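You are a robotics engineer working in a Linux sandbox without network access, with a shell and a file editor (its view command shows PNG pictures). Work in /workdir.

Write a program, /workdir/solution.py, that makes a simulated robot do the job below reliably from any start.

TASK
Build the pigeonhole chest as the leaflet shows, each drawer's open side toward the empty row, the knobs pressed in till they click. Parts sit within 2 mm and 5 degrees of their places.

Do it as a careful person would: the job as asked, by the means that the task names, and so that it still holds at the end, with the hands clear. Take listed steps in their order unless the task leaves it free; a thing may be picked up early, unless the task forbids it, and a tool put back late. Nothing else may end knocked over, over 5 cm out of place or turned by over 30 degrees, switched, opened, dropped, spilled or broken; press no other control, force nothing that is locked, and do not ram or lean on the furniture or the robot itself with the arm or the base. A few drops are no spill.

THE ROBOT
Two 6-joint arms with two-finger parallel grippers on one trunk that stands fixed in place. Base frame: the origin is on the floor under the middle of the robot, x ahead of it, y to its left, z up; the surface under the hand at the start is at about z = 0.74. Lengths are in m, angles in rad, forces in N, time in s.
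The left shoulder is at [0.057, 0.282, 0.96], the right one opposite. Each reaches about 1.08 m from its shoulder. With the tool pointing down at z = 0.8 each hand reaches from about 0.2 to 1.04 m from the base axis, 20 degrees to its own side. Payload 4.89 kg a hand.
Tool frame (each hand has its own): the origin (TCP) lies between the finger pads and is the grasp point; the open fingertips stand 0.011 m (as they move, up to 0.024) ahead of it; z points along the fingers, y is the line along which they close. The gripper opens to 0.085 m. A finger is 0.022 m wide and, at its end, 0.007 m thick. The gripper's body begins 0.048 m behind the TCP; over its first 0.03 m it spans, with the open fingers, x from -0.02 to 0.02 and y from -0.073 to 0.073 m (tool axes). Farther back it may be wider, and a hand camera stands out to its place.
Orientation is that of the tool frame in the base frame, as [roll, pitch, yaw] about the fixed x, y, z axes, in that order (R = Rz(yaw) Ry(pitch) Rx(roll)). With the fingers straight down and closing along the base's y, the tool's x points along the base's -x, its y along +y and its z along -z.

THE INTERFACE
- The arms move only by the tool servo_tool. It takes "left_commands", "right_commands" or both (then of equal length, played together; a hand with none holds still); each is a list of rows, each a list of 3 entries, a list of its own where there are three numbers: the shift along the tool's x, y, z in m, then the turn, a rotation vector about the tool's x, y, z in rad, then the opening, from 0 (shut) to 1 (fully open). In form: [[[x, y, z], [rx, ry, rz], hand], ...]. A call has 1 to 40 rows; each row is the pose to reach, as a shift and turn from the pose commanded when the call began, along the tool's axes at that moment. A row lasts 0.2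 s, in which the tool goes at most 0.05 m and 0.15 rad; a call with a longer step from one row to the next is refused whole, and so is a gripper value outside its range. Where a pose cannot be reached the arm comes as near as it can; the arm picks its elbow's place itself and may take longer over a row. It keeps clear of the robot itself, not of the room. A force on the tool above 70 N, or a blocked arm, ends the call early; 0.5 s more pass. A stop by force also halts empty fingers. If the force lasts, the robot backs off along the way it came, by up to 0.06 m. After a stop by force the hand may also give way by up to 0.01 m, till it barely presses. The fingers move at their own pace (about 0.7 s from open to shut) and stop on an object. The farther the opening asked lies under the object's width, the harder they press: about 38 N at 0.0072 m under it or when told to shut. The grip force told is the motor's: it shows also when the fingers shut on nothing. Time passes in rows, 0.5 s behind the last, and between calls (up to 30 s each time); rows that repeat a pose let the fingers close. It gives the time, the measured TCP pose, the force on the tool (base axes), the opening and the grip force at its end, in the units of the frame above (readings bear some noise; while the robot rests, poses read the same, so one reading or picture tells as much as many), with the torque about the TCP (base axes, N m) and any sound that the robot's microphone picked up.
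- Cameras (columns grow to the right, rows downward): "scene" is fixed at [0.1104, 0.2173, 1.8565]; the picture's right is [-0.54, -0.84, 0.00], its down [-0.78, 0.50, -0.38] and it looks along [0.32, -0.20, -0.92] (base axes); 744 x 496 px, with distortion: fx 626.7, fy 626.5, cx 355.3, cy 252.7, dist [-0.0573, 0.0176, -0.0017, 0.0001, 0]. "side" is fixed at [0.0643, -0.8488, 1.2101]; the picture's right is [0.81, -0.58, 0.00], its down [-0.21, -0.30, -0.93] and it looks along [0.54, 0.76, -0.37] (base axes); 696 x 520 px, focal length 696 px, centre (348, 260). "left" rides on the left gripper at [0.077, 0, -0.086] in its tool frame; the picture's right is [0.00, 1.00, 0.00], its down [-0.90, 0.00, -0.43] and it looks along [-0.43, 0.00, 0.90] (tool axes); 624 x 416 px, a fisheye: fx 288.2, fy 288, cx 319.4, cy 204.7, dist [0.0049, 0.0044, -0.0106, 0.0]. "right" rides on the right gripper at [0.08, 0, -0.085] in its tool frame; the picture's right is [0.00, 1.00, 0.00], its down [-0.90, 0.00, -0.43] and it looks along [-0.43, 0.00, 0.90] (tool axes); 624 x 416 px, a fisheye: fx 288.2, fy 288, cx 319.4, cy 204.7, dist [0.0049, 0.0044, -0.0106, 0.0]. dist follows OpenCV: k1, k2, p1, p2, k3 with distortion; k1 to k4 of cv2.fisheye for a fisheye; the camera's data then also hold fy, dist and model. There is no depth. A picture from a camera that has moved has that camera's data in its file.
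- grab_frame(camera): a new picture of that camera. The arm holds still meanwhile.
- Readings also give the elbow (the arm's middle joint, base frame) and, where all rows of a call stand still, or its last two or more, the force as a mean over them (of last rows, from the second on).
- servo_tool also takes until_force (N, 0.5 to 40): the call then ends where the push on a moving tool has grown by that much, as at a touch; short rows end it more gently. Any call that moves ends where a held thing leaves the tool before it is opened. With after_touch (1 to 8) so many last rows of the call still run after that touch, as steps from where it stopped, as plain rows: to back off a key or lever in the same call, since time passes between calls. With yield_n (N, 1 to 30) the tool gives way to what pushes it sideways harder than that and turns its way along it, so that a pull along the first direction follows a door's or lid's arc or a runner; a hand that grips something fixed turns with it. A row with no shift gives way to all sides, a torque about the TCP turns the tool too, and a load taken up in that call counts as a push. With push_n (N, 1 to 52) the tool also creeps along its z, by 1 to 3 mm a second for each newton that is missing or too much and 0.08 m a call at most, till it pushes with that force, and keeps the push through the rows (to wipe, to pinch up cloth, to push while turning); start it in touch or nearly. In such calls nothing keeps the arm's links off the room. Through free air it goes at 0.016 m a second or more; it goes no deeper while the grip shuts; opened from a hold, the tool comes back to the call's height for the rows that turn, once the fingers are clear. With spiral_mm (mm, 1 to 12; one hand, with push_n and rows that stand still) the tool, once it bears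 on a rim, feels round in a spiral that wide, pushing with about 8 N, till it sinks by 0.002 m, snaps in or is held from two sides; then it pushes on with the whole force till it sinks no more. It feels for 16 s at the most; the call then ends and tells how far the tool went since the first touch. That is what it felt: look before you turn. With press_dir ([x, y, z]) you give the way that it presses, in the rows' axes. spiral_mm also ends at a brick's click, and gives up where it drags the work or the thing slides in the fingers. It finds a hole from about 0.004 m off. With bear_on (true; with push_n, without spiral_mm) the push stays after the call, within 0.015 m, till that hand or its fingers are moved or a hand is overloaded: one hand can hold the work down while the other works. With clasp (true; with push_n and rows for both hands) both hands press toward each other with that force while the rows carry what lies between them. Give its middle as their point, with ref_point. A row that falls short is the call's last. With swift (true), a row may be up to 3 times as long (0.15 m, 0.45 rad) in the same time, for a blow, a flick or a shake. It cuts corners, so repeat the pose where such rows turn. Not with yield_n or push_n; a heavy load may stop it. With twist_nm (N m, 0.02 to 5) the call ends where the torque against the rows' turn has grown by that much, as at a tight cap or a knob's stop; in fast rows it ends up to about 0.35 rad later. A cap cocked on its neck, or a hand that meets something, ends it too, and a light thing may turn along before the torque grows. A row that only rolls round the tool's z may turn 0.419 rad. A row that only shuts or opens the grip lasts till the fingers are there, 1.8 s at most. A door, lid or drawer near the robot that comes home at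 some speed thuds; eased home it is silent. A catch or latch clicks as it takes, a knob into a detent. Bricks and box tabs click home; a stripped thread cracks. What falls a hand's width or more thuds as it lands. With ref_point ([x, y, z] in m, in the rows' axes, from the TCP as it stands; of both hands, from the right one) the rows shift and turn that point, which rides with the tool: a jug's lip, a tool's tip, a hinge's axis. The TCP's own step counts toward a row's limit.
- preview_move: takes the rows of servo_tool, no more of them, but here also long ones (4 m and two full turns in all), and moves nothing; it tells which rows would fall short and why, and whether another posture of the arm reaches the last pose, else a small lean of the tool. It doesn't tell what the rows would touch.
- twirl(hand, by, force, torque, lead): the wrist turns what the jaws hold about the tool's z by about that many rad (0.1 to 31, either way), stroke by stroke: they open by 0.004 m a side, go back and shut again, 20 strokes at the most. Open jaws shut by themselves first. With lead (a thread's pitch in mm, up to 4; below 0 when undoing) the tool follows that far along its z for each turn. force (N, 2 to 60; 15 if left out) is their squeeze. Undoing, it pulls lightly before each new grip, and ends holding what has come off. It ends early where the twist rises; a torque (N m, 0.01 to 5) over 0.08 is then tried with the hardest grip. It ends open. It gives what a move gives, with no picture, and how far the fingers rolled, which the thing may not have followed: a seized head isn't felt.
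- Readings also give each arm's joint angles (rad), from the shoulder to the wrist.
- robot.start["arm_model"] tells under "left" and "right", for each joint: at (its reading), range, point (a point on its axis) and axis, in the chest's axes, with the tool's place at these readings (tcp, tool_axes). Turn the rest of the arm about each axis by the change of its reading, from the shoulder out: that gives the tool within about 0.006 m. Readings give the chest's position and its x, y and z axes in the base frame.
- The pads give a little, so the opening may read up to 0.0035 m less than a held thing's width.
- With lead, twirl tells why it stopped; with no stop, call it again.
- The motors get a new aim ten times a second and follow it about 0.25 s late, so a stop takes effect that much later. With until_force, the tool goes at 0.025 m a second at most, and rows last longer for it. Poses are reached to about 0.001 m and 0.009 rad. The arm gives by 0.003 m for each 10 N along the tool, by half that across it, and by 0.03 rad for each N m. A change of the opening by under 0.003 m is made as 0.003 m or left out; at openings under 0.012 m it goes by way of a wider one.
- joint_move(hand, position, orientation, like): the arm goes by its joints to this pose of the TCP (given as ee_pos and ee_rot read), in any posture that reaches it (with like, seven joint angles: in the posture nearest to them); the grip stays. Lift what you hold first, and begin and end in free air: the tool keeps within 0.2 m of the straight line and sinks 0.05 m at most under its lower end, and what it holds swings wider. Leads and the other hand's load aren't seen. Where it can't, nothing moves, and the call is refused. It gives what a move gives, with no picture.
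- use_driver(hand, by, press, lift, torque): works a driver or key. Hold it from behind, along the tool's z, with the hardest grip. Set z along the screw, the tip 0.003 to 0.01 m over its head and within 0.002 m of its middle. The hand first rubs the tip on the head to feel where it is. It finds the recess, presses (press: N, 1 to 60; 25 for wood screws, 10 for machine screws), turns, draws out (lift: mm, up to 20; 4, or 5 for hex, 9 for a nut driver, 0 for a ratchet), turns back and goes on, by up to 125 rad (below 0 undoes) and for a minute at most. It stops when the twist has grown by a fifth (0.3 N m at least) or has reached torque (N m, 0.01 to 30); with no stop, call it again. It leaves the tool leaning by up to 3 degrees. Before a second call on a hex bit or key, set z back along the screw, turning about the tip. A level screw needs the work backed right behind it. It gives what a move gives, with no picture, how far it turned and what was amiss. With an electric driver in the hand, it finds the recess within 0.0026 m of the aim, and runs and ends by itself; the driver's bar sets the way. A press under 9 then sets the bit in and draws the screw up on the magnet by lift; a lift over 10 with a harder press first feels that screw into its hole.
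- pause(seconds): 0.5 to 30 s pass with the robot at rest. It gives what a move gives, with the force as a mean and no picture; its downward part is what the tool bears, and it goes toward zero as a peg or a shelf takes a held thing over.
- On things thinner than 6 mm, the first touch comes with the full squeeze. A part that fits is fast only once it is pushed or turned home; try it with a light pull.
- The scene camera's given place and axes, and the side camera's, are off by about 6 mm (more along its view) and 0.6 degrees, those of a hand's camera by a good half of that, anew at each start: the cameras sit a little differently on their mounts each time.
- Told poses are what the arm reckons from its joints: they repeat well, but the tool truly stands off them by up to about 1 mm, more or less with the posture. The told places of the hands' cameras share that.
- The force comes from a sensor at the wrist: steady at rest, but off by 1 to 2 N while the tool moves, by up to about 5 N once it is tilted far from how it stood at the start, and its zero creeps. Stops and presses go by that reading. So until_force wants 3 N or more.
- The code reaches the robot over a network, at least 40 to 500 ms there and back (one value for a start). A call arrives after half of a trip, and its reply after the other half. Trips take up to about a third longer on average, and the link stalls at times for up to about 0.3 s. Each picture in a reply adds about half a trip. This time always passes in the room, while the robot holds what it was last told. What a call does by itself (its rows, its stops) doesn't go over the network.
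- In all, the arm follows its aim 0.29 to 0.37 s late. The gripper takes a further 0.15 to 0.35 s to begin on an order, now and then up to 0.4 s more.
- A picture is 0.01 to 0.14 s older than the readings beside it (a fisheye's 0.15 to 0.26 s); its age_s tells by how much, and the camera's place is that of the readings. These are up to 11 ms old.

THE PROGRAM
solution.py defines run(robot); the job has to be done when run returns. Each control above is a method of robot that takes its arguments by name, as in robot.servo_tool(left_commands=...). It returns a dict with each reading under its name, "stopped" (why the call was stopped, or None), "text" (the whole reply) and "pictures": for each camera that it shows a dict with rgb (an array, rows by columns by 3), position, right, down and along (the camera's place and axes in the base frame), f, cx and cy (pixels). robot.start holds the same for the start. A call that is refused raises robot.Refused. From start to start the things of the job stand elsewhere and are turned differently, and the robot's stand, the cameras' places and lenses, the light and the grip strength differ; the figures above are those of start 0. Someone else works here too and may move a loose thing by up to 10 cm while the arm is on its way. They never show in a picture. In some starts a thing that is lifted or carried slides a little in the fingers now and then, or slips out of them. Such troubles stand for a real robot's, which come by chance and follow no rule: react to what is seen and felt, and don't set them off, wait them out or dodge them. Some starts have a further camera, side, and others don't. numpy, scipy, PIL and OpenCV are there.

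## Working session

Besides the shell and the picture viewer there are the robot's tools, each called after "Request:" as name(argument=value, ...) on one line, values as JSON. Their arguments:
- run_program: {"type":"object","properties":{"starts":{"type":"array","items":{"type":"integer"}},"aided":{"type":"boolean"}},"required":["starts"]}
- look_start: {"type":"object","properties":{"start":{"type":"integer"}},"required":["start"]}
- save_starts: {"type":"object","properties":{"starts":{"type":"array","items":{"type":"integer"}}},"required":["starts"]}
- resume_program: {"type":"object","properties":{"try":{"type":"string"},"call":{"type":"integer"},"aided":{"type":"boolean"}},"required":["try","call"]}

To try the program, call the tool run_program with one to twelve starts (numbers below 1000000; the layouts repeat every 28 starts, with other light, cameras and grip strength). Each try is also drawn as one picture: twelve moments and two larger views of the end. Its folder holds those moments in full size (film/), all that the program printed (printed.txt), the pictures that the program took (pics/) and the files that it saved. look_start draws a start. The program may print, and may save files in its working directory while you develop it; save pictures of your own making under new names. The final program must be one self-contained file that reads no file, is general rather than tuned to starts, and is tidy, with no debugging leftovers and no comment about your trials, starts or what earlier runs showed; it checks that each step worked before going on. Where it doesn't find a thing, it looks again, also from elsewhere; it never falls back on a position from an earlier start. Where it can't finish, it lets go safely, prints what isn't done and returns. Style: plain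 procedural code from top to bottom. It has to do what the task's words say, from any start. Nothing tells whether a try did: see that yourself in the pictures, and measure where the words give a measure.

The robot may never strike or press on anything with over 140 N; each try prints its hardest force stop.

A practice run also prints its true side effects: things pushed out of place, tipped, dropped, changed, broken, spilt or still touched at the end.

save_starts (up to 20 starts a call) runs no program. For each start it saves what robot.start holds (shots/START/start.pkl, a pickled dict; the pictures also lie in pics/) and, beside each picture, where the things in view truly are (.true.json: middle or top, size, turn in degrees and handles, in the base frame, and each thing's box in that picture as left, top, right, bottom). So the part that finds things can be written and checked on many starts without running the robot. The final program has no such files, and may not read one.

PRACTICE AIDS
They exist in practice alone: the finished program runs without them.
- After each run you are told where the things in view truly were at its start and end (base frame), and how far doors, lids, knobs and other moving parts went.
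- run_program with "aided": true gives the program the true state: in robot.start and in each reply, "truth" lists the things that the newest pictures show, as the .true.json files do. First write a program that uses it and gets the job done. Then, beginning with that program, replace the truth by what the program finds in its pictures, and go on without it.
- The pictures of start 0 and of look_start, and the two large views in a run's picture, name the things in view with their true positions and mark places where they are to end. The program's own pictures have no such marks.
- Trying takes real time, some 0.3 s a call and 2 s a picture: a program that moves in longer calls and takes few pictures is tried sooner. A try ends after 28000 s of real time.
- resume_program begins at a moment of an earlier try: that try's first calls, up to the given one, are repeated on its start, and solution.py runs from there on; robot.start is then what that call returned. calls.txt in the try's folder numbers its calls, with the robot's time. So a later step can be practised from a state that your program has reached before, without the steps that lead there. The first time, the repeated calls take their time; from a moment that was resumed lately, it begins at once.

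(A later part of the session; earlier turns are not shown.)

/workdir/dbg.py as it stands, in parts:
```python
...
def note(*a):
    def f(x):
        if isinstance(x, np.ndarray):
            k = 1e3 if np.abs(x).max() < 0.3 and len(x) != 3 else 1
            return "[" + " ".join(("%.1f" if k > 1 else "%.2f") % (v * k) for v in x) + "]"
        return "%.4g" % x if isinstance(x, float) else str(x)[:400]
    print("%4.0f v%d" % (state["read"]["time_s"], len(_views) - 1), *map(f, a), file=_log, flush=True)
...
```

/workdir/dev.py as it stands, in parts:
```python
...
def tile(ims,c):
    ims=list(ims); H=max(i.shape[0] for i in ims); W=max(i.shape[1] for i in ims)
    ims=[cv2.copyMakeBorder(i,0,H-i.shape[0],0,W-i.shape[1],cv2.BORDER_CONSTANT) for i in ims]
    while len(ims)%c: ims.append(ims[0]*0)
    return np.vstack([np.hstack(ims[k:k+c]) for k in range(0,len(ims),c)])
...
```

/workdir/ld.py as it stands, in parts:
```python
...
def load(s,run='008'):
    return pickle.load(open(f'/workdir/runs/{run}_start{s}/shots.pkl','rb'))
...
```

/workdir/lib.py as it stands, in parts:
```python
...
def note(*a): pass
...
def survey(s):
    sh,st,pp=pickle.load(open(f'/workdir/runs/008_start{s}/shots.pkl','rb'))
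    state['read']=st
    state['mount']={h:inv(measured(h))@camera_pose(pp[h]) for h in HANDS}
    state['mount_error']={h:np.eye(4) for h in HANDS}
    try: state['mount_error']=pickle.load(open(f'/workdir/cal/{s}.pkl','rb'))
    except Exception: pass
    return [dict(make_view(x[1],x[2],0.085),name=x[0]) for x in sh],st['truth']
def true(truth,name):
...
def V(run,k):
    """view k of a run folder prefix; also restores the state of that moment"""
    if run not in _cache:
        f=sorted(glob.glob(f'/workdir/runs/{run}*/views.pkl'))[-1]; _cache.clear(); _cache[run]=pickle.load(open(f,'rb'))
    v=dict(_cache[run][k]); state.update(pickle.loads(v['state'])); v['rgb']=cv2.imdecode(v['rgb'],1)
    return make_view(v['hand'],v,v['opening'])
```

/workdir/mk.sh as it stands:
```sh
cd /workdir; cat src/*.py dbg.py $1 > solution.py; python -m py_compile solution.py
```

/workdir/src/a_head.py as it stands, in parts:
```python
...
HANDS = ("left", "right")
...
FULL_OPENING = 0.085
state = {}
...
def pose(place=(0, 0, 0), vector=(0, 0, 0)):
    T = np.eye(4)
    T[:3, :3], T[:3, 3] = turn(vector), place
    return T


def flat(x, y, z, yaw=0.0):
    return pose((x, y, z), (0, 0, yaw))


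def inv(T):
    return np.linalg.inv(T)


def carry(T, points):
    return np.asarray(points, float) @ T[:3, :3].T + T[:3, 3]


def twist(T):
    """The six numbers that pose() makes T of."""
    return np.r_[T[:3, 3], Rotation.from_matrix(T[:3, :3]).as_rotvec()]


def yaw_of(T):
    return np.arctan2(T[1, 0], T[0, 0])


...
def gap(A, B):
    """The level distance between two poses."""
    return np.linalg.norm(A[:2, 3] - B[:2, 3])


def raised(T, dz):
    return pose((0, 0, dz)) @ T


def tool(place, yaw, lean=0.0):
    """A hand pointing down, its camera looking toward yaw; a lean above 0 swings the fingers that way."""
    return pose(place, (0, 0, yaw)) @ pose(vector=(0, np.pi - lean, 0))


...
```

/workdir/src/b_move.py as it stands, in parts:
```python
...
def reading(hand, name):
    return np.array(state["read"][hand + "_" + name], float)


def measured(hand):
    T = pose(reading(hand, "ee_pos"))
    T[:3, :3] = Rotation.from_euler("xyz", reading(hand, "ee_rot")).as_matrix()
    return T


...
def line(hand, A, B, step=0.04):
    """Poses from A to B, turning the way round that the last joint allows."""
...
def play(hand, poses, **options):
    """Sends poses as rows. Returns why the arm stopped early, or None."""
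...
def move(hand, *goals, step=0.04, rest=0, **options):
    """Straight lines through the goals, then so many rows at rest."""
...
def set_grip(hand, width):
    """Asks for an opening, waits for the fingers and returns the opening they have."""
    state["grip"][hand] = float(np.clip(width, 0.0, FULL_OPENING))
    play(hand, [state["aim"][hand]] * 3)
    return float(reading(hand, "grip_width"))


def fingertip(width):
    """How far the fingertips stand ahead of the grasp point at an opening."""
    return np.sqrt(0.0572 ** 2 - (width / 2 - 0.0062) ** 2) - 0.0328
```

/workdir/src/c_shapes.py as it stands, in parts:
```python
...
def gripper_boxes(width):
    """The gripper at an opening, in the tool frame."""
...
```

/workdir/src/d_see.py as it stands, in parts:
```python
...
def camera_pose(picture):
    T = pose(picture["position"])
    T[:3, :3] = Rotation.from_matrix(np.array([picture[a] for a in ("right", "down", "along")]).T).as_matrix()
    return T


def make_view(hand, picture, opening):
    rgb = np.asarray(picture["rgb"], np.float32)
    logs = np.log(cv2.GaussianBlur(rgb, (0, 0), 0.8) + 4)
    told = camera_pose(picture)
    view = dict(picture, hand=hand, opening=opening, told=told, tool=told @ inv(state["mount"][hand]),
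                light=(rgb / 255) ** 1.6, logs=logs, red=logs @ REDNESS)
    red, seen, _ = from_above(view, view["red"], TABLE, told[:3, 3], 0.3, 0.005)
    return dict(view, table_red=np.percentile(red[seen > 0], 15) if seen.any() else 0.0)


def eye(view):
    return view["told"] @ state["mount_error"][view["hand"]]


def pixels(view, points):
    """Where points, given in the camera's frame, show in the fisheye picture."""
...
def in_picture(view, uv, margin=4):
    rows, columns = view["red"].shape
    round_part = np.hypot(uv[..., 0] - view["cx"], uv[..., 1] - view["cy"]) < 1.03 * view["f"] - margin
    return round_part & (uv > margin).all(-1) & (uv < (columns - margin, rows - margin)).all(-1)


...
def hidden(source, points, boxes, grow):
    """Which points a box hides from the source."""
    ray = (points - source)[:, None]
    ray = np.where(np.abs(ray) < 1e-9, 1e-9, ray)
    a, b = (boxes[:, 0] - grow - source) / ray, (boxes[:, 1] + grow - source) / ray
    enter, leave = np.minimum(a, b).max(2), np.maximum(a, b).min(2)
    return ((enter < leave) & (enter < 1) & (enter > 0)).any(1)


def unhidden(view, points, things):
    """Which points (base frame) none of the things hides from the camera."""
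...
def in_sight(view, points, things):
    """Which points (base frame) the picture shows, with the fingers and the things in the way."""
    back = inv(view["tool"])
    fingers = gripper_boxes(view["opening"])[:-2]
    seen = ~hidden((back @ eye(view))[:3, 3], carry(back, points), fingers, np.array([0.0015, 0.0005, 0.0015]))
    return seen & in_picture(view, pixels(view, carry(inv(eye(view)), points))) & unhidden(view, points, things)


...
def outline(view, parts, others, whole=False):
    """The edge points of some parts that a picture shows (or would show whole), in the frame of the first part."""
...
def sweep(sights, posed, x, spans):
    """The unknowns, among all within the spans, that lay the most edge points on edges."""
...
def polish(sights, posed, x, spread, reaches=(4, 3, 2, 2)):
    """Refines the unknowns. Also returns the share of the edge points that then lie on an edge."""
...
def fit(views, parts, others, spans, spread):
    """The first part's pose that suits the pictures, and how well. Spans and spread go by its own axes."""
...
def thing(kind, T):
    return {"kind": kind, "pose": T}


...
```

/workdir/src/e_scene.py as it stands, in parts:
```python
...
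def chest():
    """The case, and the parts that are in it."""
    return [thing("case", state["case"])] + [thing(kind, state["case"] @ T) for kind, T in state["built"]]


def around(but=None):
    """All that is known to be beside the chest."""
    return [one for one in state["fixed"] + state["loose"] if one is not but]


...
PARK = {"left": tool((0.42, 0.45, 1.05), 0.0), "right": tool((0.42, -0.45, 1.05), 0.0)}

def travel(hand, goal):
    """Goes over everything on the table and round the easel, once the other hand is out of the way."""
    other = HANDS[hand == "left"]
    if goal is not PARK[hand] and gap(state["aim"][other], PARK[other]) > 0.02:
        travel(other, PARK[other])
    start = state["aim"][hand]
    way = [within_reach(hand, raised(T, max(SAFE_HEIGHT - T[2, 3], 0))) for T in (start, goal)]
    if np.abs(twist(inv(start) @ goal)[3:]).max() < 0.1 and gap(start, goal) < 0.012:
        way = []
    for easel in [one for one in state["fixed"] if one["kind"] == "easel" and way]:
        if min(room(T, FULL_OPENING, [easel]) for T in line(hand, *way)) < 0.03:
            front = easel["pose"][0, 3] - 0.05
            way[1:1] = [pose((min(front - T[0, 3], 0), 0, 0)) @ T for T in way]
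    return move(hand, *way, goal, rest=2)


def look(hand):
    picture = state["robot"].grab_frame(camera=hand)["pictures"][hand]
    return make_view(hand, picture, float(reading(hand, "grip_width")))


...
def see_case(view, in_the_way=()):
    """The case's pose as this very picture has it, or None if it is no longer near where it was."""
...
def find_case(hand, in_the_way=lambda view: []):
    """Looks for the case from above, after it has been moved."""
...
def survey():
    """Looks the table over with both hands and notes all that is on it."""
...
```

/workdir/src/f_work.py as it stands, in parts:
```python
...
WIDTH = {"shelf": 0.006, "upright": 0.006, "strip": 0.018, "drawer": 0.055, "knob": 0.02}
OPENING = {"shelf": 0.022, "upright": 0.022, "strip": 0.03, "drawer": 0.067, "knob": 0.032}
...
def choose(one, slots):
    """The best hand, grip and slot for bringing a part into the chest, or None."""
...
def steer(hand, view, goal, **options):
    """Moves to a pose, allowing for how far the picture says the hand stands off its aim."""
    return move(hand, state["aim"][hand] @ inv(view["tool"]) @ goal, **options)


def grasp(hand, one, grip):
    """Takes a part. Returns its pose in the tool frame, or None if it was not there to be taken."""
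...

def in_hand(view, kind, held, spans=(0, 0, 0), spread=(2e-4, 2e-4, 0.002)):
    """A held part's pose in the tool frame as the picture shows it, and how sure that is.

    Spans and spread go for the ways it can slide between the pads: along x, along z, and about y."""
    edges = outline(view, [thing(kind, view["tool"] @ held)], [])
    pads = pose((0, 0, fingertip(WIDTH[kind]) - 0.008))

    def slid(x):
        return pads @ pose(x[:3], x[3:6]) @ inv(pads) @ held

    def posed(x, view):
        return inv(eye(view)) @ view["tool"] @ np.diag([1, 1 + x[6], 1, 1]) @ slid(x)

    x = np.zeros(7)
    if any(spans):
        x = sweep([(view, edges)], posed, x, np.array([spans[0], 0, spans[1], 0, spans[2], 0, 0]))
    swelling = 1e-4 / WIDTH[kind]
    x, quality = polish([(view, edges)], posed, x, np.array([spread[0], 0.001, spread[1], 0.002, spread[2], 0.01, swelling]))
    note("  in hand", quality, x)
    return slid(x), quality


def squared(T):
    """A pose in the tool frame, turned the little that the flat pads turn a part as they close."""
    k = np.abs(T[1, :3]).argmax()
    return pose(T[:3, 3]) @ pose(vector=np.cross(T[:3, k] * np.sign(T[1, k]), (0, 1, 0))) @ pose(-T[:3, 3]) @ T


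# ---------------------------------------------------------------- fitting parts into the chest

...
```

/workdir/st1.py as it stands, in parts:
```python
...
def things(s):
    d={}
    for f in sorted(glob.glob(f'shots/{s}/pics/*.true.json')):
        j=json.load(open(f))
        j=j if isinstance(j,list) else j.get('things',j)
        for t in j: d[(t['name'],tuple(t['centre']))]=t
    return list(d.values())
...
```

```bash
cd /workdir && python - <<'E'
import re
p='src/d_see.py'; s=open(p).read()
s=s.replace('''def make_view(hand, picture, opening):
    rgb = np.asarray(picture["rgb"], np.float32)
    logs = np.log(cv2.GaussianBlur(rgb, (0, 0), 0.8) + 4)
    told = camera_pose(picture)
    view = dict(picture, hand=hand, opening=opening, told=told, tool=told @ inv(state["mount"][hand]),
''','''def make_view(hand, picture, grippers):
    rgb = np.asarray(picture["rgb"], np.float32)
    logs = np.log(cv2.GaussianBlur(rgb, (0, 0), 0.8) + 4)
    told = camera_pose(picture)
    view = dict(picture, hand=hand, grippers=grippers, told=told, tool=told @ inv(state["mount"][hand]),
''')
s=s.replace('''    """Which points (base frame) the picture shows, with the fingers and the things in the way."""
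    back = inv(view["tool"])
    fingers = gripper_boxes(view["opening"])[:-2]
    seen = ~hidden((back @ eye(view))[:3, 3], carry(back, points), fingers, np.array([0.0015, 0.0005, 0.0015]))
    return seen & in_picture(view, pixels(view, carry(inv(eye(view)), points))) & unhidden(view, points, things)
''','''    """Which points (base frame) the picture shows, with the grippers and the things in the way."""
    seen = in_picture(view, pixels(view, carry(inv(eye(view)), points)))
    for hand, (T, opening) in view["grippers"].items():
        boxes = gripper_boxes(opening)[:-2 if hand == view["hand"] else None]
        seen[seen] = ~hidden((inv(T) @ eye(view))[:3, 3], carry(inv(T), points[seen]), boxes, (0.0015, 0.0005, 0.0015))
    return seen & unhidden(view, points, things)
''')
open(p,'w').write(s)
p='src/e_scene.py'; s=open(p).read()
s=s.replace('''    return make_view(hand, picture, float(reading(hand, "grip_width")))
''','''    return make_view(hand, picture, {h: (measured(h), float(reading(h, "grip_width"))) for h in HANDS})
''')
s=s.replace('''def travel(hand, goal):
    """Goes over everything on the table and round the easel, once the other hand is out of the way."""
    other = HANDS[hand == "left"]
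    if goal is not PARK[hand] and gap(state["aim"][other], PARK[other]) > 0.02:
        travel(other, PARK[other])
    start''','''def other_hand(hand):
    return HANDS[hand == "left"]


def travel(hand, goal):
    """Goes to a pose once the other hand is out of the way."""
    other = other_hand(hand)
    if gap(state["aim"][other], PARK[other]) > 0.02:
        fly(other, PARK[other])
    return fly(hand, goal)


def fly(hand, goal):
    """Goes to a pose over everything on the table and round the easel."""
    start''')
open(p,'w').write(s)
p='lib.py'; s=open(p).read()
s=s.replace("make_view(x[1],x[2],0.085)","make_view(x[1],x[2],{x[1]:(camera_pose(x[2])@inv(state['mount'][x[1]]),0.085)})")
s=s.replace("return make_view(v['hand'],v,v['opening'])","return make_view(v['hand'],v,v.get('grippers') or {v['hand']:(v['tool'],v['opening'])})")
open(p,'w').write(s)
p='dbg.py'; s=open(p).read()
s=s.replace("else str(x)[:400]","else ('STOP ' + str(x)[8:70] if str(x).startswith('stopped') else str(x)[:400])")
open(p,'w').write(s)

p='src/f_work.py'; s=open(p).read()
a=s.index('def in_hand('); b=s.index('def squared(')
s=s[:a]+s[b:]
a=s.index('# ---------------------------------------------------------------- fitting parts into the chest')
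s=s[:a].rstrip()+'\n'
open(p,'w').write(s)
open('src/g_fit.py','w').write('''

# ---------------------------------------------------------------- watching a held part

def watch(hand, place):
    """Posts the free hand beside the working one, where its camera sees a place from the side."""
    watcher = other_hand(hand)
    side = 1 if watcher == "left" else -1
    bearing = -side * 0.9
    T = tool((0, 0, 0), bearing + side * np.pi / 2)
    T = pose(vector=0.35 * np.array([np.sin(bearing), -np.cos(bearing), 0])) @ T
    camera = place + (-0.26 * np.cos(bearing), -0.26 * np.sin(bearing), 0.19)
    T[:3, 3] = camera - T[:3, :3] @ state["mount"][watcher][:3, 3]
    fly(watcher, T)


def in_hand(views, kind, held):
    """A held part's pose in the tool frame as the pictures show it, and how sure that is."""
    T, pads = views[0]["tool"], pose((0, 0, fingertip(WIDTH[kind]) - 0.008))

    def slid(x):
        return pads @ pose(x[:3], x[3:6]) @ inv(pads) @ held

    def posed(x, view):
        return inv(eye(view)) @ T @ np.diag([1, 1 + x[6], 1, 1]) @ slid(x)

    spread = np.array([0.01, 0.001, 0.01, 0.003, 0.1, 0.01, 1e-4 / WIDTH[kind]])
    best = (held, 0.0)
    for spans in ((0.002, 0.002, 0.03), (0.012, 0.012, 0.16), (0.025, 0.025, 0.4)):
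        sights = [(view, outline(view, [thing(kind, T @ held)], chest())) for view in views]
        sights = [(view, edges) for view, edges in sights if len(edges) > 12]
        x = sweep(sights, posed, np.zeros(7), np.array([spans[0], 0, spans[1], 0, spans[2], 0, 0]))
        x, quality = polish(sights, posed, x, spread)
        note("  in hand", quality, x, [len(e) for _, e in sights])
        best = max(best, (slid(x), quality), key=lambda b: b[1])
        if quality > 0.6:
            break
    return best


def sight(hand, kind, held):
    """Pictures by both hands: the working hand's view, the case and the part's pose in the hand."""
    views = [look(hand), look(other_hand(hand))]
    part = [thing(kind, views[0]["tool"] @ held)]
    from_side, case = see_case(views[1], part), see_case(views[0], part)
    if case is None:
        return views[0], None, held
    if from_side is not None:
        views[1]["told"] = case @ inv(from_side) @ views[1]["told"]
    return views[0], case, in_hand(views, kind, held)[0]


# ---------------------------------------------------------------- fitting parts into the chest

ENTRY = {"shelf": 0.07, "upright": 0.07, "strip": 0.009, "drawer": 0.07}
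LET_GO = {"shelf": 0.0, "upright": 0.0, "strip": 0.0, "drawer": 0.0195}
HALF_LENGTH = {"shelf": 0.092, "upright": 0.083, "strip": 0.075, "drawer": 0.03}


def line_up(hand, kind, held, slot):
    """Brings a held part just over its slot. Returns its pose in the hand and its height over the slot."""
    above = raised(slot, ENTRY[kind] + 0.003)
    for attempt in range(6):
        view, case, held = sight(hand, kind, held)
        if case is None:
            find_case(hand, lambda view: [thing(kind, view["tool"] @ held)])
            travel(hand, state["case"] @ raised(above, 0.015) @ inv(held))
            watch(hand, carry(state["case"], above[:3, 3]))
            continue
        off = twist(inv(case @ above) @ view["tool"] @ held)
        note("off", off)
        ends = abs(off[1]) + abs(off[5]) * HALF_LENGTH[kind]
        if abs(off[2]) < 0.002 and ends < 0.0006 and abs(off[0]) < 0.0005 and np.abs(off[3:5]).max() < 0.012 or attempt == 5:
            break
        steer(hand, view, case @ above @ inv(held), step=0.01, rest=2)
    return held, ENTRY[kind] + 0.003 + off[2]


def jiggle(hand, kind, held, drop, size):
    """Lowers a held part slowly while its ends feel about for their way in."""
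    part, poses = state["aim"][hand] @ held, []
    for k in range(1, 39):
        a, b, c = size * min(k / 3, (38 - k) / 5, 1) * np.sin(2 * np.pi * k / np.array([8, 11, 13]))
        x, y, yaw = (b, a, c / 0.1) if kind == "drawer" else (0.7 * c, (a + b) / 2, (a - b) / 2 / HALF_LENGTH[kind])
        poses.append(raised(part @ flat(x, y, 0, yaw) @ inv(held), -drop * k / 38))
    return play(hand, poses + [poses[-1]] * 2)


def put_in(hand, kind, held, slot):
    travel(hand, state["case"] @ raised(slot, ENTRY[kind] + 0.018) @ inv(held))
    watch(hand, carry(state["case"], raised(slot, ENTRY[kind])[:3, 3]))
    for attempt in range(3):
        held, height = line_up(hand, kind, held, slot)
        home = state["aim"][hand][2, 3] - height

        def left():
            return state["aim"][hand][2, 3] - home

        move(hand, raised(state["aim"][hand], ENTRY[kind] + 0.0005 - height), rest=2)
        note("before", reading(hand, "wrist_force"), reading(hand, "torque"))
        jiggle(hand, kind, held, 0.0035, 0.0012 + 0.0005 * attempt)
        note("jiggled", reading(hand, "wrist_force"), reading(hand, "torque"))
        stop = move(hand, raised(state["aim"][hand], -0.005), step=0.001, until_force=4, rest=2)
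        note("entered", stop, reading(hand, "wrist_force"), reading(hand, "torque"))
        view, case, now = sight(hand, kind, held)
        off = twist(inv(case @ slot) @ view["tool"] @ now)
        note("OFF", kind, off, twist(inv(held) @ now))
        held = now
        if off[2] < ENTRY[kind] - 0.005 and np.abs(off[3:5]).max() < 0.04:
            for push in range(5):
                stop = move(hand, raised(state["aim"][hand], LET_GO[kind] - left() - 0.001), step=0.002, until_force=5)
                note("down", kind, stop, left(), reading(hand, "wrist_force"), reading(hand, "torque"))
                if left() < LET_GO[kind] + 0.0025:
                    break
                jiggle(hand, kind, held, 0.001, 0.0012 + 0.0004 * push)
            if left() < LET_GO[kind] + 0.0025:
                break
        move(hand, raised(state["aim"][hand], ENTRY[kind] + 0.015 - left()), step=0.004, rest=2)
    set_grip(hand, OPENING[kind] - 0.004)
    move(hand, raised(state["aim"][hand], 0.05), step=0.01, rest=2)
    views = [look(hand), look(other_hand(hand))]
    from_side, case = see_case(views[1], [thing(kind, state["case"] @ slot)]), see_case(views[0], [thing(kind, state["case"] @ slot)])
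    T, quality = fit(views[:1], [thing(kind, case @ slot)], chest(), (0.002, 0.002, 0.01, 0, 0, 0), (0.003,) * 3 + (0.03,) * 3)
    note("PLACED", kind, quality, twist(inv(case @ slot) @ T))
    state["built"].append((kind, slot))


def half_turns(T):
    return [T, T @ flat(0, 0, 0, np.pi)]


def run(robot):
    state.update(robot=robot, read=robot.start, built=[], fixed=[], loose=[])
    state["aim"] = {hand: measured(hand) for hand in HANDS}
    state["grip"] = {hand: FULL_OPENING for hand in HANDS}
    state["mount"] = {hand: inv(measured(hand)) @ camera_pose(robot.start["pictures"][hand]) for hand in HANDS}
    state["mount_error"] = {hand: np.eye(4) for hand in HANDS}
    survey()
    if np.sin(yaw_of(state["case"])) > 0:
        state["case"] = state["case"] @ flat(0, 0, 0, np.pi)
    note("survey", [(t["kind"][:2], round(t.get("quality", 0), 2)) for t in around()])
    steps = [("shelf", half_turns(flat(0, y, 0.006))) for y in (0.028, -0.028)]
    steps += [("upright", half_turns(flat(x, 0, 0.006, np.pi / 2))) for x in (0.031, -0.031)]
    steps += [("strip", half_turns(flat(0, y, 0.076))) for y in (0.09, -0.09)]
    steps += [("drawer", half_turns(flat(x, y, 0.006))) for y in (0.056, 0) for x in (-0.062, 0, 0.062)]
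    for kind, slots in steps[:4]:
        for one in [one for one in state["loose"] if one["kind"] == kind]:
            plan = choose(one, slots)
            note("plan", kind, plan and plan[0])
            if plan:
                hand, grip, slot = plan
                held = grasp(hand, one, grip)
                if held is not None:
                    put_in(hand, kind, held, slot)
                    break
    for hand in HANDS:
        fly(hand, PARK[hand])
''')
E
sed -i 's/boxes\[:, 0\] - grow - source/boxes[:, 0] - grow - source/' src/d_see.py; sh mk.sh
```

```text
(no output)
```

Request:
run_program(starts=[1])

```text
start 1: the program ran to its end; ended at 322 s after 158 calls; force stops 0; side effects: none; picture: runs/013_start1/film.png
truly, at the start (base frame, m): pigeonhole case middle [0.675, -0.05, 0.782], turned -90.0 degrees; slotted shelf middle [0.66, 0.22, 0.781], turned -90.0 degrees; slotted shelf middle [0.7, 0.22, 0.781], turned -90.0 degrees; slotted upright middle [0.74, 0.22, 0.781], turned -90.0 degrees; slotted upright middle [0.78, 0.22, 0.781], turned -90.0 degrees; small drawer middle [0.587, -0.239, 0.775], turned 32.0 degrees; small drawer middle [0.578, -0.374, 0.775], turned 86.0 degrees; small drawer middle [0.63, -0.484, 0.775], turned -141.0 degrees; small drawer middle [0.697, -0.389, 0.775], turned -11.0 degrees; small drawer middle [0.745, -0.506, 0.775], turned -17.0 degrees; small drawer middle [0.745, -0.235, 0.775], turned -82.0 degrees; edge strip middle [0.458, 0.084, 0.745], turned 88.0 degrees; edge strip middle [0.501, -0.281, 0.745], turned -82.0 degrees; maple knob middle [0.617, 0.192, 0.75], turned 124.0 degrees; maple knob middle [0.522, -0.132, 0.75], turned 3.0 degrees; maple knob middle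 [0.54, 0.099, 0.75], turned 35.0 degrees
truly, at the end (base frame, m): pigeonhole case middle [0.675, -0.05, 0.782], turned -90.0 degrees; slotted shelf middle [0.703, -0.05, 0.781], turned -90.0 degrees; slotted shelf middle [0.647, -0.05, 0.781], turned -90.0 degrees; slotted upright middle [0.675, -0.081, 0.781], turned 0.0 degrees; slotted upright middle [0.675, -0.019, 0.781], turned 0.0 degrees; small drawer middle [0.587, -0.239, 0.775], turned 32.0 degrees; small drawer middle [0.578, -0.374, 0.775], turned 86.0 degrees; small drawer middle [0.63, -0.484, 0.775], turned -141.0 degrees; small drawer middle [0.697, -0.389, 0.775], turned -11.0 degrees; small drawer middle [0.745, -0.506, 0.775], turned -17.0 degrees; small drawer middle [0.745, -0.235, 0.775], turned -82.0 degrees; edge strip middle [0.458, 0.084, 0.745], turned 88.0 degrees; edge strip middle [0.501, -0.281, 0.745], turned -82.0 degrees; maple knob middle [0.617, 0.192, 0.75], turned 124.0 degrees; maple knob middle [0.522, -0.132, 0.75], turned 3.0 degrees; maple knob middle [0.54, 0.099, 0.75], turned 35.0 degrees
```

```bash
cd /workdir && cut -c1-170 runs/013_start1/log.txt | grep -v " case "
```

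```text
  71 v15 survey [('ea', 0.81), ('bl', 1.0), ('ra', 0), ('sh', 0), ('sh', 0), ('up', 0), ('up', 0), ('dr', 1.0), ('dr', 1.0), ('dr', 0.98), ('dr', 0.95), ('dr', 0.87), ('d
  71 v15 plan shelf left
 107 v16 grasp shelf 0.9522 [0.3 -0.2 -0.0 0.1 -0.2 0.1]
 113 v17 closed 0.006 [-0.10 0.10 0.00] [-0.4 -0.2 0.0 -0.2 1.9 1.4]
 121 v19   in hand 0.6218 [0.3 0.0 -0.6 -0.2 -2.7 1.7 -23.1] [150, 147]
 121 v19 off [0.0 -0.8 15.5 -3.1 -7.8 -3.4]
 123 v21   in hand 0.558 [-0.2 -0.1 0.2 0.2 -5.2 0.7 -18.0] [155, 149]
 123 v21   in hand 0.558 [-0.2 -0.1 0.2 0.2 -5.2 0.7 -18.0] [155, 149]
 123 v21   in hand 0.558 [-0.2 -0.1 0.2 0.2 -5.2 0.7 -18.0] [155, 149]
 123 v21 off [0.9 0.1 -0.0 3.3 -7.0 -4.6]
 124 v23   in hand 0.6268 [0.2 0.0 -0.1 0.0 2.3 -0.2 -23.0] [146, 149]
 124 v23 off [-0.2 0.2 0.1 2.6 8.4 5.7]
 126 v25   in hand 0.5625 [-0.1 -0.1 0.1 -0.1 -1.7 0.4 -14.8] [151, 149]
 126 v25   in hand 0.5625 [-0.1 -0.1 0.1 -0.1 -1.7 0.4 -14.8] [151, 149]
 126 v25   in hand 0.5625 [-0.1 -0.1 0.1 -0.1 -1.7 0.4 -14.8] [151, 149]
 126 v25 off [-0.7 -0.2 -0.2 -3.2 0.4 -3.3]
 128 v27   in hand 0.5665 [-0.1 0.0 0.1 0.1 0.2 -0.1 -14.3] [150, 149]
 128 v27   in hand 0.5665 [-0.1 0.0 0.1 0.1 0.2 -0.1 -14.3] [150, 149]
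 128 v27   in hand 0.5665 [-0.1 0.0 0.1 0.1 0.2 -0.1 -14.3] [150, 149]
 128 v27 off [-0.6 -0.2 -0.3 -3.2 0.4 -3.2]
 129 v29   in hand 0.6252 [0.1 0.1 -0.1 0.1 1.0 -0.2 -19.9] [152, 149]
 129 v29 off [1.0 0.4 0.3 2.3 -4.9 5.7]
 131 v29 before [-0.60 0.20 -0.50] [-0.05 -0.10 0.01]
 140 v29 jiggled [-1.20 0.00 0.10] [0.00 -0.05 -0.05]
 142 v29 entered None [-1.00 0.20 -0.30] [-0.08 -0.14 -0.05]
 142 v31   in hand 0.6098 [-0.1 0.1 0.1 0.3 0.3 2.8 -27.7] [152, 144]
 142 v31 OFF shelf [0.4 -0.0 61.9 3.8 0.1 1.0] [0.1 0.0 -0.1 -0.3 0.3 -2.8]
 150 v31 down shelf None -0.001 [-0.20 0.60 2.10] [-0.17 -0.01 -0.02]
 154 v33 PLACED shelf 0.8548 [0.5 -0.6 -1.0 -8.4 -1.7 2.2]
 154 v33 plan shelf left
 161 v34 grasp shelf 0.9817 [0.8 -0.1 0.0 0.0 -0.3 -0.5]
 167 v35 closed 0.006 [-0.80 0.30 0.50] [0.1 0.1 0.5 -7.3 -0.8 1.9]
 174 v37   in hand 0.6453 [0.7 0.0 -0.2 0.1 -2.6 2.5 -18.8] [152, 147]
 174 v37 off [-0.5 0.1 15.0 -2.5 -2.8 -5.9]
 176 v39   in hand 0.693 [-0.2 -0.0 0.1 0.7 -1.7 0.3 -15.7] [152, 149]
 176 v39 off [0.7 -0.2 -0.2 -3.7 -4.2 2.7]
 178 v41   in hand 0.6859 [0.0 -0.0 -0.0 0.5 -0.7 0.4 -16.4] [153, 149]
 178 v41 off [0.3 0.0 -0.1 2.3 0.7 2.0]
 179 v41 before [-0.70 0.30 -0.10] [-0.07 -0.11 0.00]
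 188 v41 jiggled [-1.20 0.30 -0.30] [-0.03 -0.13 -0.03]
 190 v41 entered None [-0.40 -0.10 -0.40] [0.01 -0.05 0.00]
 190 v43   in hand 0.6613 [0.2 0.0 -0.1 0.4 2.9 1.3 -19.4] [154, 145]
 190 v43 OFF shelf [-0.7 0.2 62.2 1.2 2.6 -1.4] [-0.3 -0.0 0.1 -0.4 2.9 -1.3]
 198 v43 down shelf None -0.001 [-0.40 0.30 0.20] [-0.10 -0.07 -0.02]
 202 v45 PLACED shelf 0.9458 [0.8 -0.1 -0.7 -6.3 -17.0 -0.3]
 202 v45 plan upright left
 209 v46 grasp upright 0.8548 [0.7 -0.3 -0.1 0.0 0.1 0.0]
 215 v47 closed 0.006 [0.60 0.30 0.20] [0.1 -0.3 0.1 3.5 4.0 5.5]
 224 v49   in hand 0.7296 [0.1 -0.0 -0.4 -0.9 -3.9 0.4 -6.1] [133, 205]
 224 v49 off [-0.0 0.3 15.2 2.6 -5.4 -2.3]
 226 v51   in hand 0.6783 [-0.2 0.0 0.0 -0.9 -0.7 -0.0 -4.0] [133, 180]
 226 v51 off [0.5 -0.4 -0.4 3.6 -5.8 -3.0]
 228 v53   in hand 0.725 [-0.0 0.0 0.3 -0.6 1.5 0.1 -3.9] [134, 181]
 228 v53 off [0.1 0.3 -0.3 -1.8 0.1 6.2]
 229 v55   in hand 0.7094 [0.1 0.0 -0.2 -1.0 -1.0 -0.3 -3.3] [136, 183]
 229 v55 off [0.1 0.2 0.7 -1.0 0.6 -2.9]
 231 v55 before [-0.30 0.30 -0.20] [-0.06 -0.05 -0.01]
 240 v55 jiggled [-0.40 0.40 -0.50] [-0.08 -0.09 -0.01]
 242 v55 entered None [-0.40 0.30 0.10] [-0.06 -0.06 0.02]
 242 v57   in hand 0.6423 [-0.1 0.0 -0.1 -0.5 1.9 -0.2 -4.7] [135, 164]
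 242 v57 OFF upright [-0.7 0.3 61.5 2.7 4.8 -1.5] [0.0 0.0 0.1 0.5 1.9 0.2]
 247 v57 down upright STOP in row 19 (left hand): the force on the tool changed by as muc 0.03142 [-0.50 0.30 -0.90] [-0.07 -0.09 -0.01]
 260 v57 down upright None -0.001 [-0.20 0.10 0.10] [-0.03 -0.11 0.01]
 264 v59 PLACED upright 0.7063 [0.3 0.4 0.7 6.0 -19.0 -5.2]
 264 v59 plan upright left
 272 v60 grasp upright 0.7354 [0.5 -0.5 -0.0 -0.0 -0.2 -0.7]
 278 v61 closed 0.006 [-0.70 0.00 0.20] [-0.1 0.4 0.3 -4.3 3.8 -0.0]
 288 v63   in hand 0.6778 [0.3 -0.0 -1.2 -0.5 4.3 0.7 -19.7] [133, 206]
 288 v63 off [-1.2 0.4 16.8 -0.3 0.8 0.9]
 290 v65   in hand 0.6706 [-0.0 -0.0 -0.1 -0.6 2.5 -0.2 -15.5] [133, 168]
 290 v65 off [0.1 0.2 -0.4 1.1 2.5 1.4]
 291 v65 before [-0.90 -0.10 -0.20] [-0.01 -0.14 0.00]
 300 v65 jiggled [-0.20 0.30 -0.30] [-0.07 -0.05 -0.01]
 302 v65 entered None [-0.30 0.20 -0.20] [-0.05 -0.05 0.02]
 302 v67   in hand 0.5779 [0.2 -0.0 -0.1 -0.6 -3.2 -0.4 -10.3] [135, 164]
 302 v67   in hand 0.5459 [-0.0 -0.1 -2.3 -0.1 12.7 -0.4 -16.8] [135, 164]
 302 v67   in hand 0.5495 [-0.0 -0.1 -2.3 -0.1 12.8 -0.6 -16.7] [135, 164]
 302 v67 OFF upright [-0.2 0.2 62.1 6.1 0.6 -1.4] [0.0 0.0 0.1 0.6 -3.2 0.4]
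 310 v67 down upright None -0.001 [-0.10 0.80 2.50] [-0.12 -0.02 0.02]
 314 v69 PLACED upright 0.7439 [0.8 -0.1 0.4 -1.0 -25.7 -0.8]
```

View /workdir/runs/013_start1/film.png

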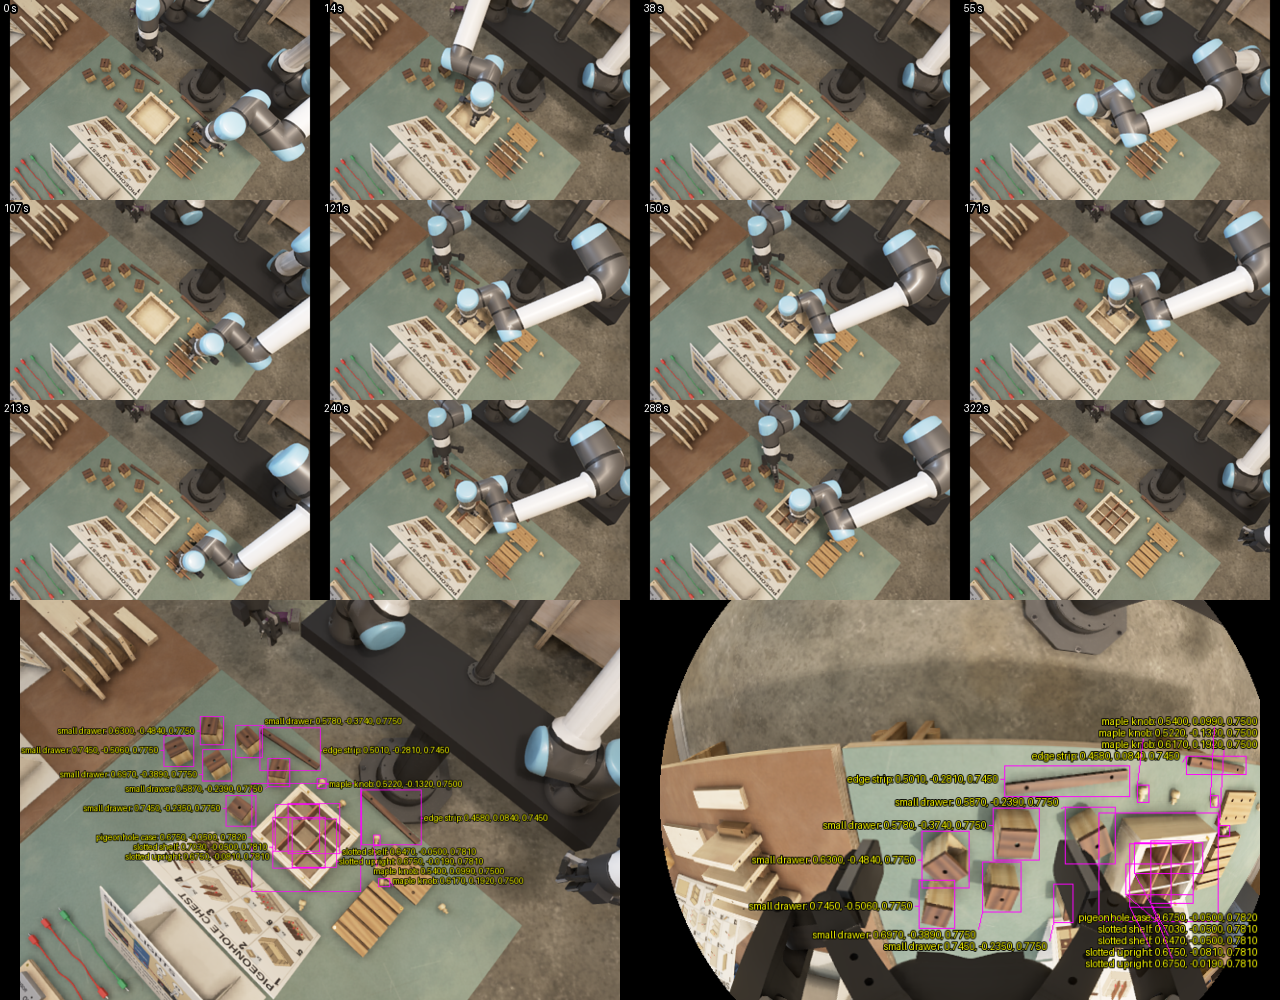

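```bash
cd /workdir && cat st1.py | head -40; ls shots/0 shots/0/pics; python - <<'E'
import json
d=json.load(open('/workdir/shots/0/pics/'+sorted(__import__('os').listdir('/workdir/shots/0/pics'))[2]))
print(str(d)[:700])
E
```

```text
import json,glob,numpy as np,pickle
def things(s):
    d={}
    for f in sorted(glob.glob(f'shots/{s}/pics/*.true.json')):
        j=json.load(open(f))
        j=j if isinstance(j,list) else j.get('things',j)
        for t in j: d[(t['name'],tuple(t['centre']))]=t
    return list(d.values())
def dist(t,P):
    a=np.radians(t['yaw']);R=np.array([[np.cos(a),-np.sin(a)],[np.sin(a),np.cos(a)]])
    q=np.abs((np.atleast_2d(P)-t['centre'][:2])@R)-np.array(t['size'][:2])/2
    return np.linalg.norm(np.clip(q,0,None),axis=1)
def outline(t,n=20):
    a=np.radians(t['yaw']);R=np.array([[np.cos(a),-np.sin(a)],[np.sin(a),np.cos(a)]])
    u=np.linspace(-1,1,n);o=np.ones(n)
    return (np.vstack([np.c_[u,o],np.c_[u,-o],np.c_[o,u],np.c_[-o,u]])*np.array(t['size'][:2])/2)@R.T+t['centre'][:2]
if __name__=='__main__':
  for s in range(28):
    T=things(s); case=[t for t in T if 'case' in t['name']][0]
    tall=[t for t in T if 'case' in t['name'] or 'drawer' in t['name']]
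    out=[]
    for t in T:
        if 'strip' in t['name']:
            a=np.radians(t['yaw']);d=np.array([np.cos(a),np.sin(a)])
            r=[]
            for off in (0,-.04,.04,-.08,.08):
                P=np.array(t['centre'][:2])+np.outer(off+np.array([-.015,0,.015]),d)
                r.append(min(dist(o,P).min() for o in tall))
            out.append('%3d/%3d/%3d'%(r[0]*1e3,max(r[:3])*1e3,max(r)*1e3))
    dr=[t for t in T if 'drawer' in t['name']]
    g=min(dist(o,outline(t)).min() for t in dr for o in dr if o is not t); gc=min(dist(case,outline(t)).min() for t in dr)
    print(s,out,'drawer gap %d case %d'%(g*1e3,gc*1e3),case['centre'][:2],case['yaw'],sum('knob' in t['name'] for t in T))
shots/0:
pics
start.pkl

shots/0/pics:
000_left.json
000_left.png
000_left.true.json
000_right.json
000_right.png
000_right.true.json
000_scene.json
000_scene.png
000_scene.true.json
000_side.json
000_side.png
000_side.true.json
{'time_s': 0.0, 'things': [{'name': 'pigeonhole case', 'centre': [0.596, 0.06, 0.782], 'size': [0.216, 0.198, 0.085], 'yaw': -89.0, 'tilt': 0, 'foot_top_z': [0.74, 0.825], 'box': [99, 71, 263, 212]}, {'name': 'slotted shelf', 'centre': [0.56, 0.32, 0.781], 'size': [0.188, 0.006, 0.07], 'yaw': -90.0, 'tilt': 0, 'foot_top_z': [0.746, 0.816], 'box': [283, 109, 423, 124]}, {'name': 'slotted shelf', 'centre': [0.6, 0.32, 0.781], 'size': [0.188, 0.006, 0.07], 'yaw': -90.0, 'tilt': 0, 'foot_top_z': [0.746, 0.816], 'box': [285, 134, 420, 151]}, {'name': 'slotted upright', 'centre': [0.64, 0.32, 0.781], 'size': [0.17, 0.006, 0.07], 'yaw': -90.0, 'tilt': 0, 'foot_top_z': [0.746, 0.816], 'box': [292, 1
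```

```bash
cd /workdir && cat > t11.py <<'E'
from lib import *
from st1 import things
ims=[]
for s in range(28):
    T=things(s); im=np.full((250,520,3),255,np.uint8)
    def px(p): return (int(260-p[1]*400),int(250-(p[0]-0.3)*400))
    for t in T:
        a=np.radians(t['yaw']);R=np.array([[np.cos(a),-np.sin(a)],[np.sin(a),np.cos(a)]])
        P=(np.array([(-1,-1),(1,-1),(1,1),(-1,1)])*np.array(t['size'][:2])/2)@R.T+t['centre'][:2]
        c=(0,0,255) if 'knob' in t['name'] else (0,120,0) if 'strip' in t['name'] else (0,0,0)
        cv2.polylines(im,[np.array([px(p) for p in P])],True,c,1,cv2.LINE_AA)
    x0=min(t['centre'][0] for t in T if 'shelf' in t['name'])
    cv2.line(im,px((x0-0.213,0.7)),px((x0-0.213,-0.7)),(200,0,0),1)
    cv2.putText(im,str(s),(5,15),0,0.5,(0,0,0)); cv2.rectangle(im,(0,0),(519,249),(150,150,150))
    ims.append(im)
cv2.imwrite('v/a.png',tile(ims,4))
E
python t11.py; python st1.py | cut -c1-110
```

```text
0 [' 44/ 49/ 54', ' 67/ 70/ 72'] drawer gap 36 case 43 [0.596, 0.06] -89.0 3
1 ['119/127/147', ' 61/ 61/ 61'] drawer gap 49 case 45 [0.675, -0.05] -90.0 3
2 [' 44/ 51/ 55', ' 74/103/103'] drawer gap 48 case 32 [0.525, 0.05] -90.0 3
3 [' 34/ 37/ 40', ' 63/ 65/ 65'] drawer gap 38 case 109 [0.675, -0.05] -90.0 3
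4 [' 42/ 52/ 62', ' 65/ 81/ 81'] drawer gap 36 case 38 [0.601, -0.026] -173.0 3
5 ['105/108/111', ' 50/ 67/ 84'] drawer gap 57 case 72 [0.568, 0.058] -90.0 3
6 ['114/114/114', ' 34/ 34/ 38'] drawer gap 33 case 30 [0.575, 0.0] -90.0 3
7 [' 67/ 76/ 84', '102/118/118'] drawer gap 39 case 60 [0.734, 0.058] -177.0 3
8 [' 41/ 42/ 51', '127/147/174'] drawer gap 37 case 16 [0.583, 0.093] -90.0 3
9 [' 52/ 55/ 61', ' 56/ 87/120'] drawer gap 50 case 31 [0.69, -0.081] -83.0 3
10 [' 70/ 86/101', ' 58/ 65/ 79'] drawer gap 20 case 36 [0.676, 0.07] -93.0 3
11 ['124/127/131', ' 76/ 95/100'] drawer gap 28 case 39 [0.71, -0.019] -96.0 3
12 [' 34/ 35/ 40', ' 94/108/119'] drawer gap 26 case 38 [0.695, -0.012] -89.0 3
13 [' 34/ 35/ 36', ' 25/ 37/ 52'] drawer gap 38 case 33 [0.675, -0.05] -90.0 3
14 [' 66/ 68/ 70', '123/131/131'] drawer gap 24 case 22 [0.516, -0.106] -98.0 3
15 [' 53/ 67/ 81', ' 42/ 49/ 78'] drawer gap 42 case 51 [0.525, -0.05] -90.0 3
16 [' 46/ 53/ 59', ' 98/101/117'] drawer gap 36 case 36 [0.635, 0.069] 84.0 3
17 [' 99/103/119', '117/122/122'] drawer gap 39 case 58 [0.603, 0.079] 8.0 3
18 [' 45/ 45/ 64', ' 75/ 99/128'] drawer gap 41 case 76 [0.504, -0.01] 178.0 3
19 [' 28/ 29/ 40', ' 56/ 73/ 91'] drawer gap 45 case 15 [0.67, -0.059] -90.0 3
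20 [' 52/ 62/ 73', '107/107/107'] drawer gap 35 case 41 [0.66, -0.055] -89.0 3
21 ['100/100/100', ' 99/137/163'] drawer gap 52 case 55 [0.759, 0.035] -82.0 3
22 [' 73/ 75/ 92', ' 60/ 87/121'] drawer gap 27 case 47 [0.575, 0.0] -90.0 3
23 [' 34/ 36/ 37', ' 97/ 97/ 97'] drawer gap 36 case 63 [0.555, 0.015] -87.0 3
24 ['121/126/139', ' 97/118/118'] drawer gap 28 case 47 [0.699, -0.137] 82.0 3
25 [' 39/ 54/ 69', ' 34/ 43/ 59'] drawer gap 34 case 60 [0.579, 0.029] -73.0 3
26 [' 55/ 65/ 65', ' 68/ 91/ 91'] drawer gap 46 case 40 [0.63, -0.04] -77.0 3
27 [' 84/ 86/ 89', ' 94/107/124'] drawer gap 44 case 19 [0.617, -0.005] -92.0 3
```

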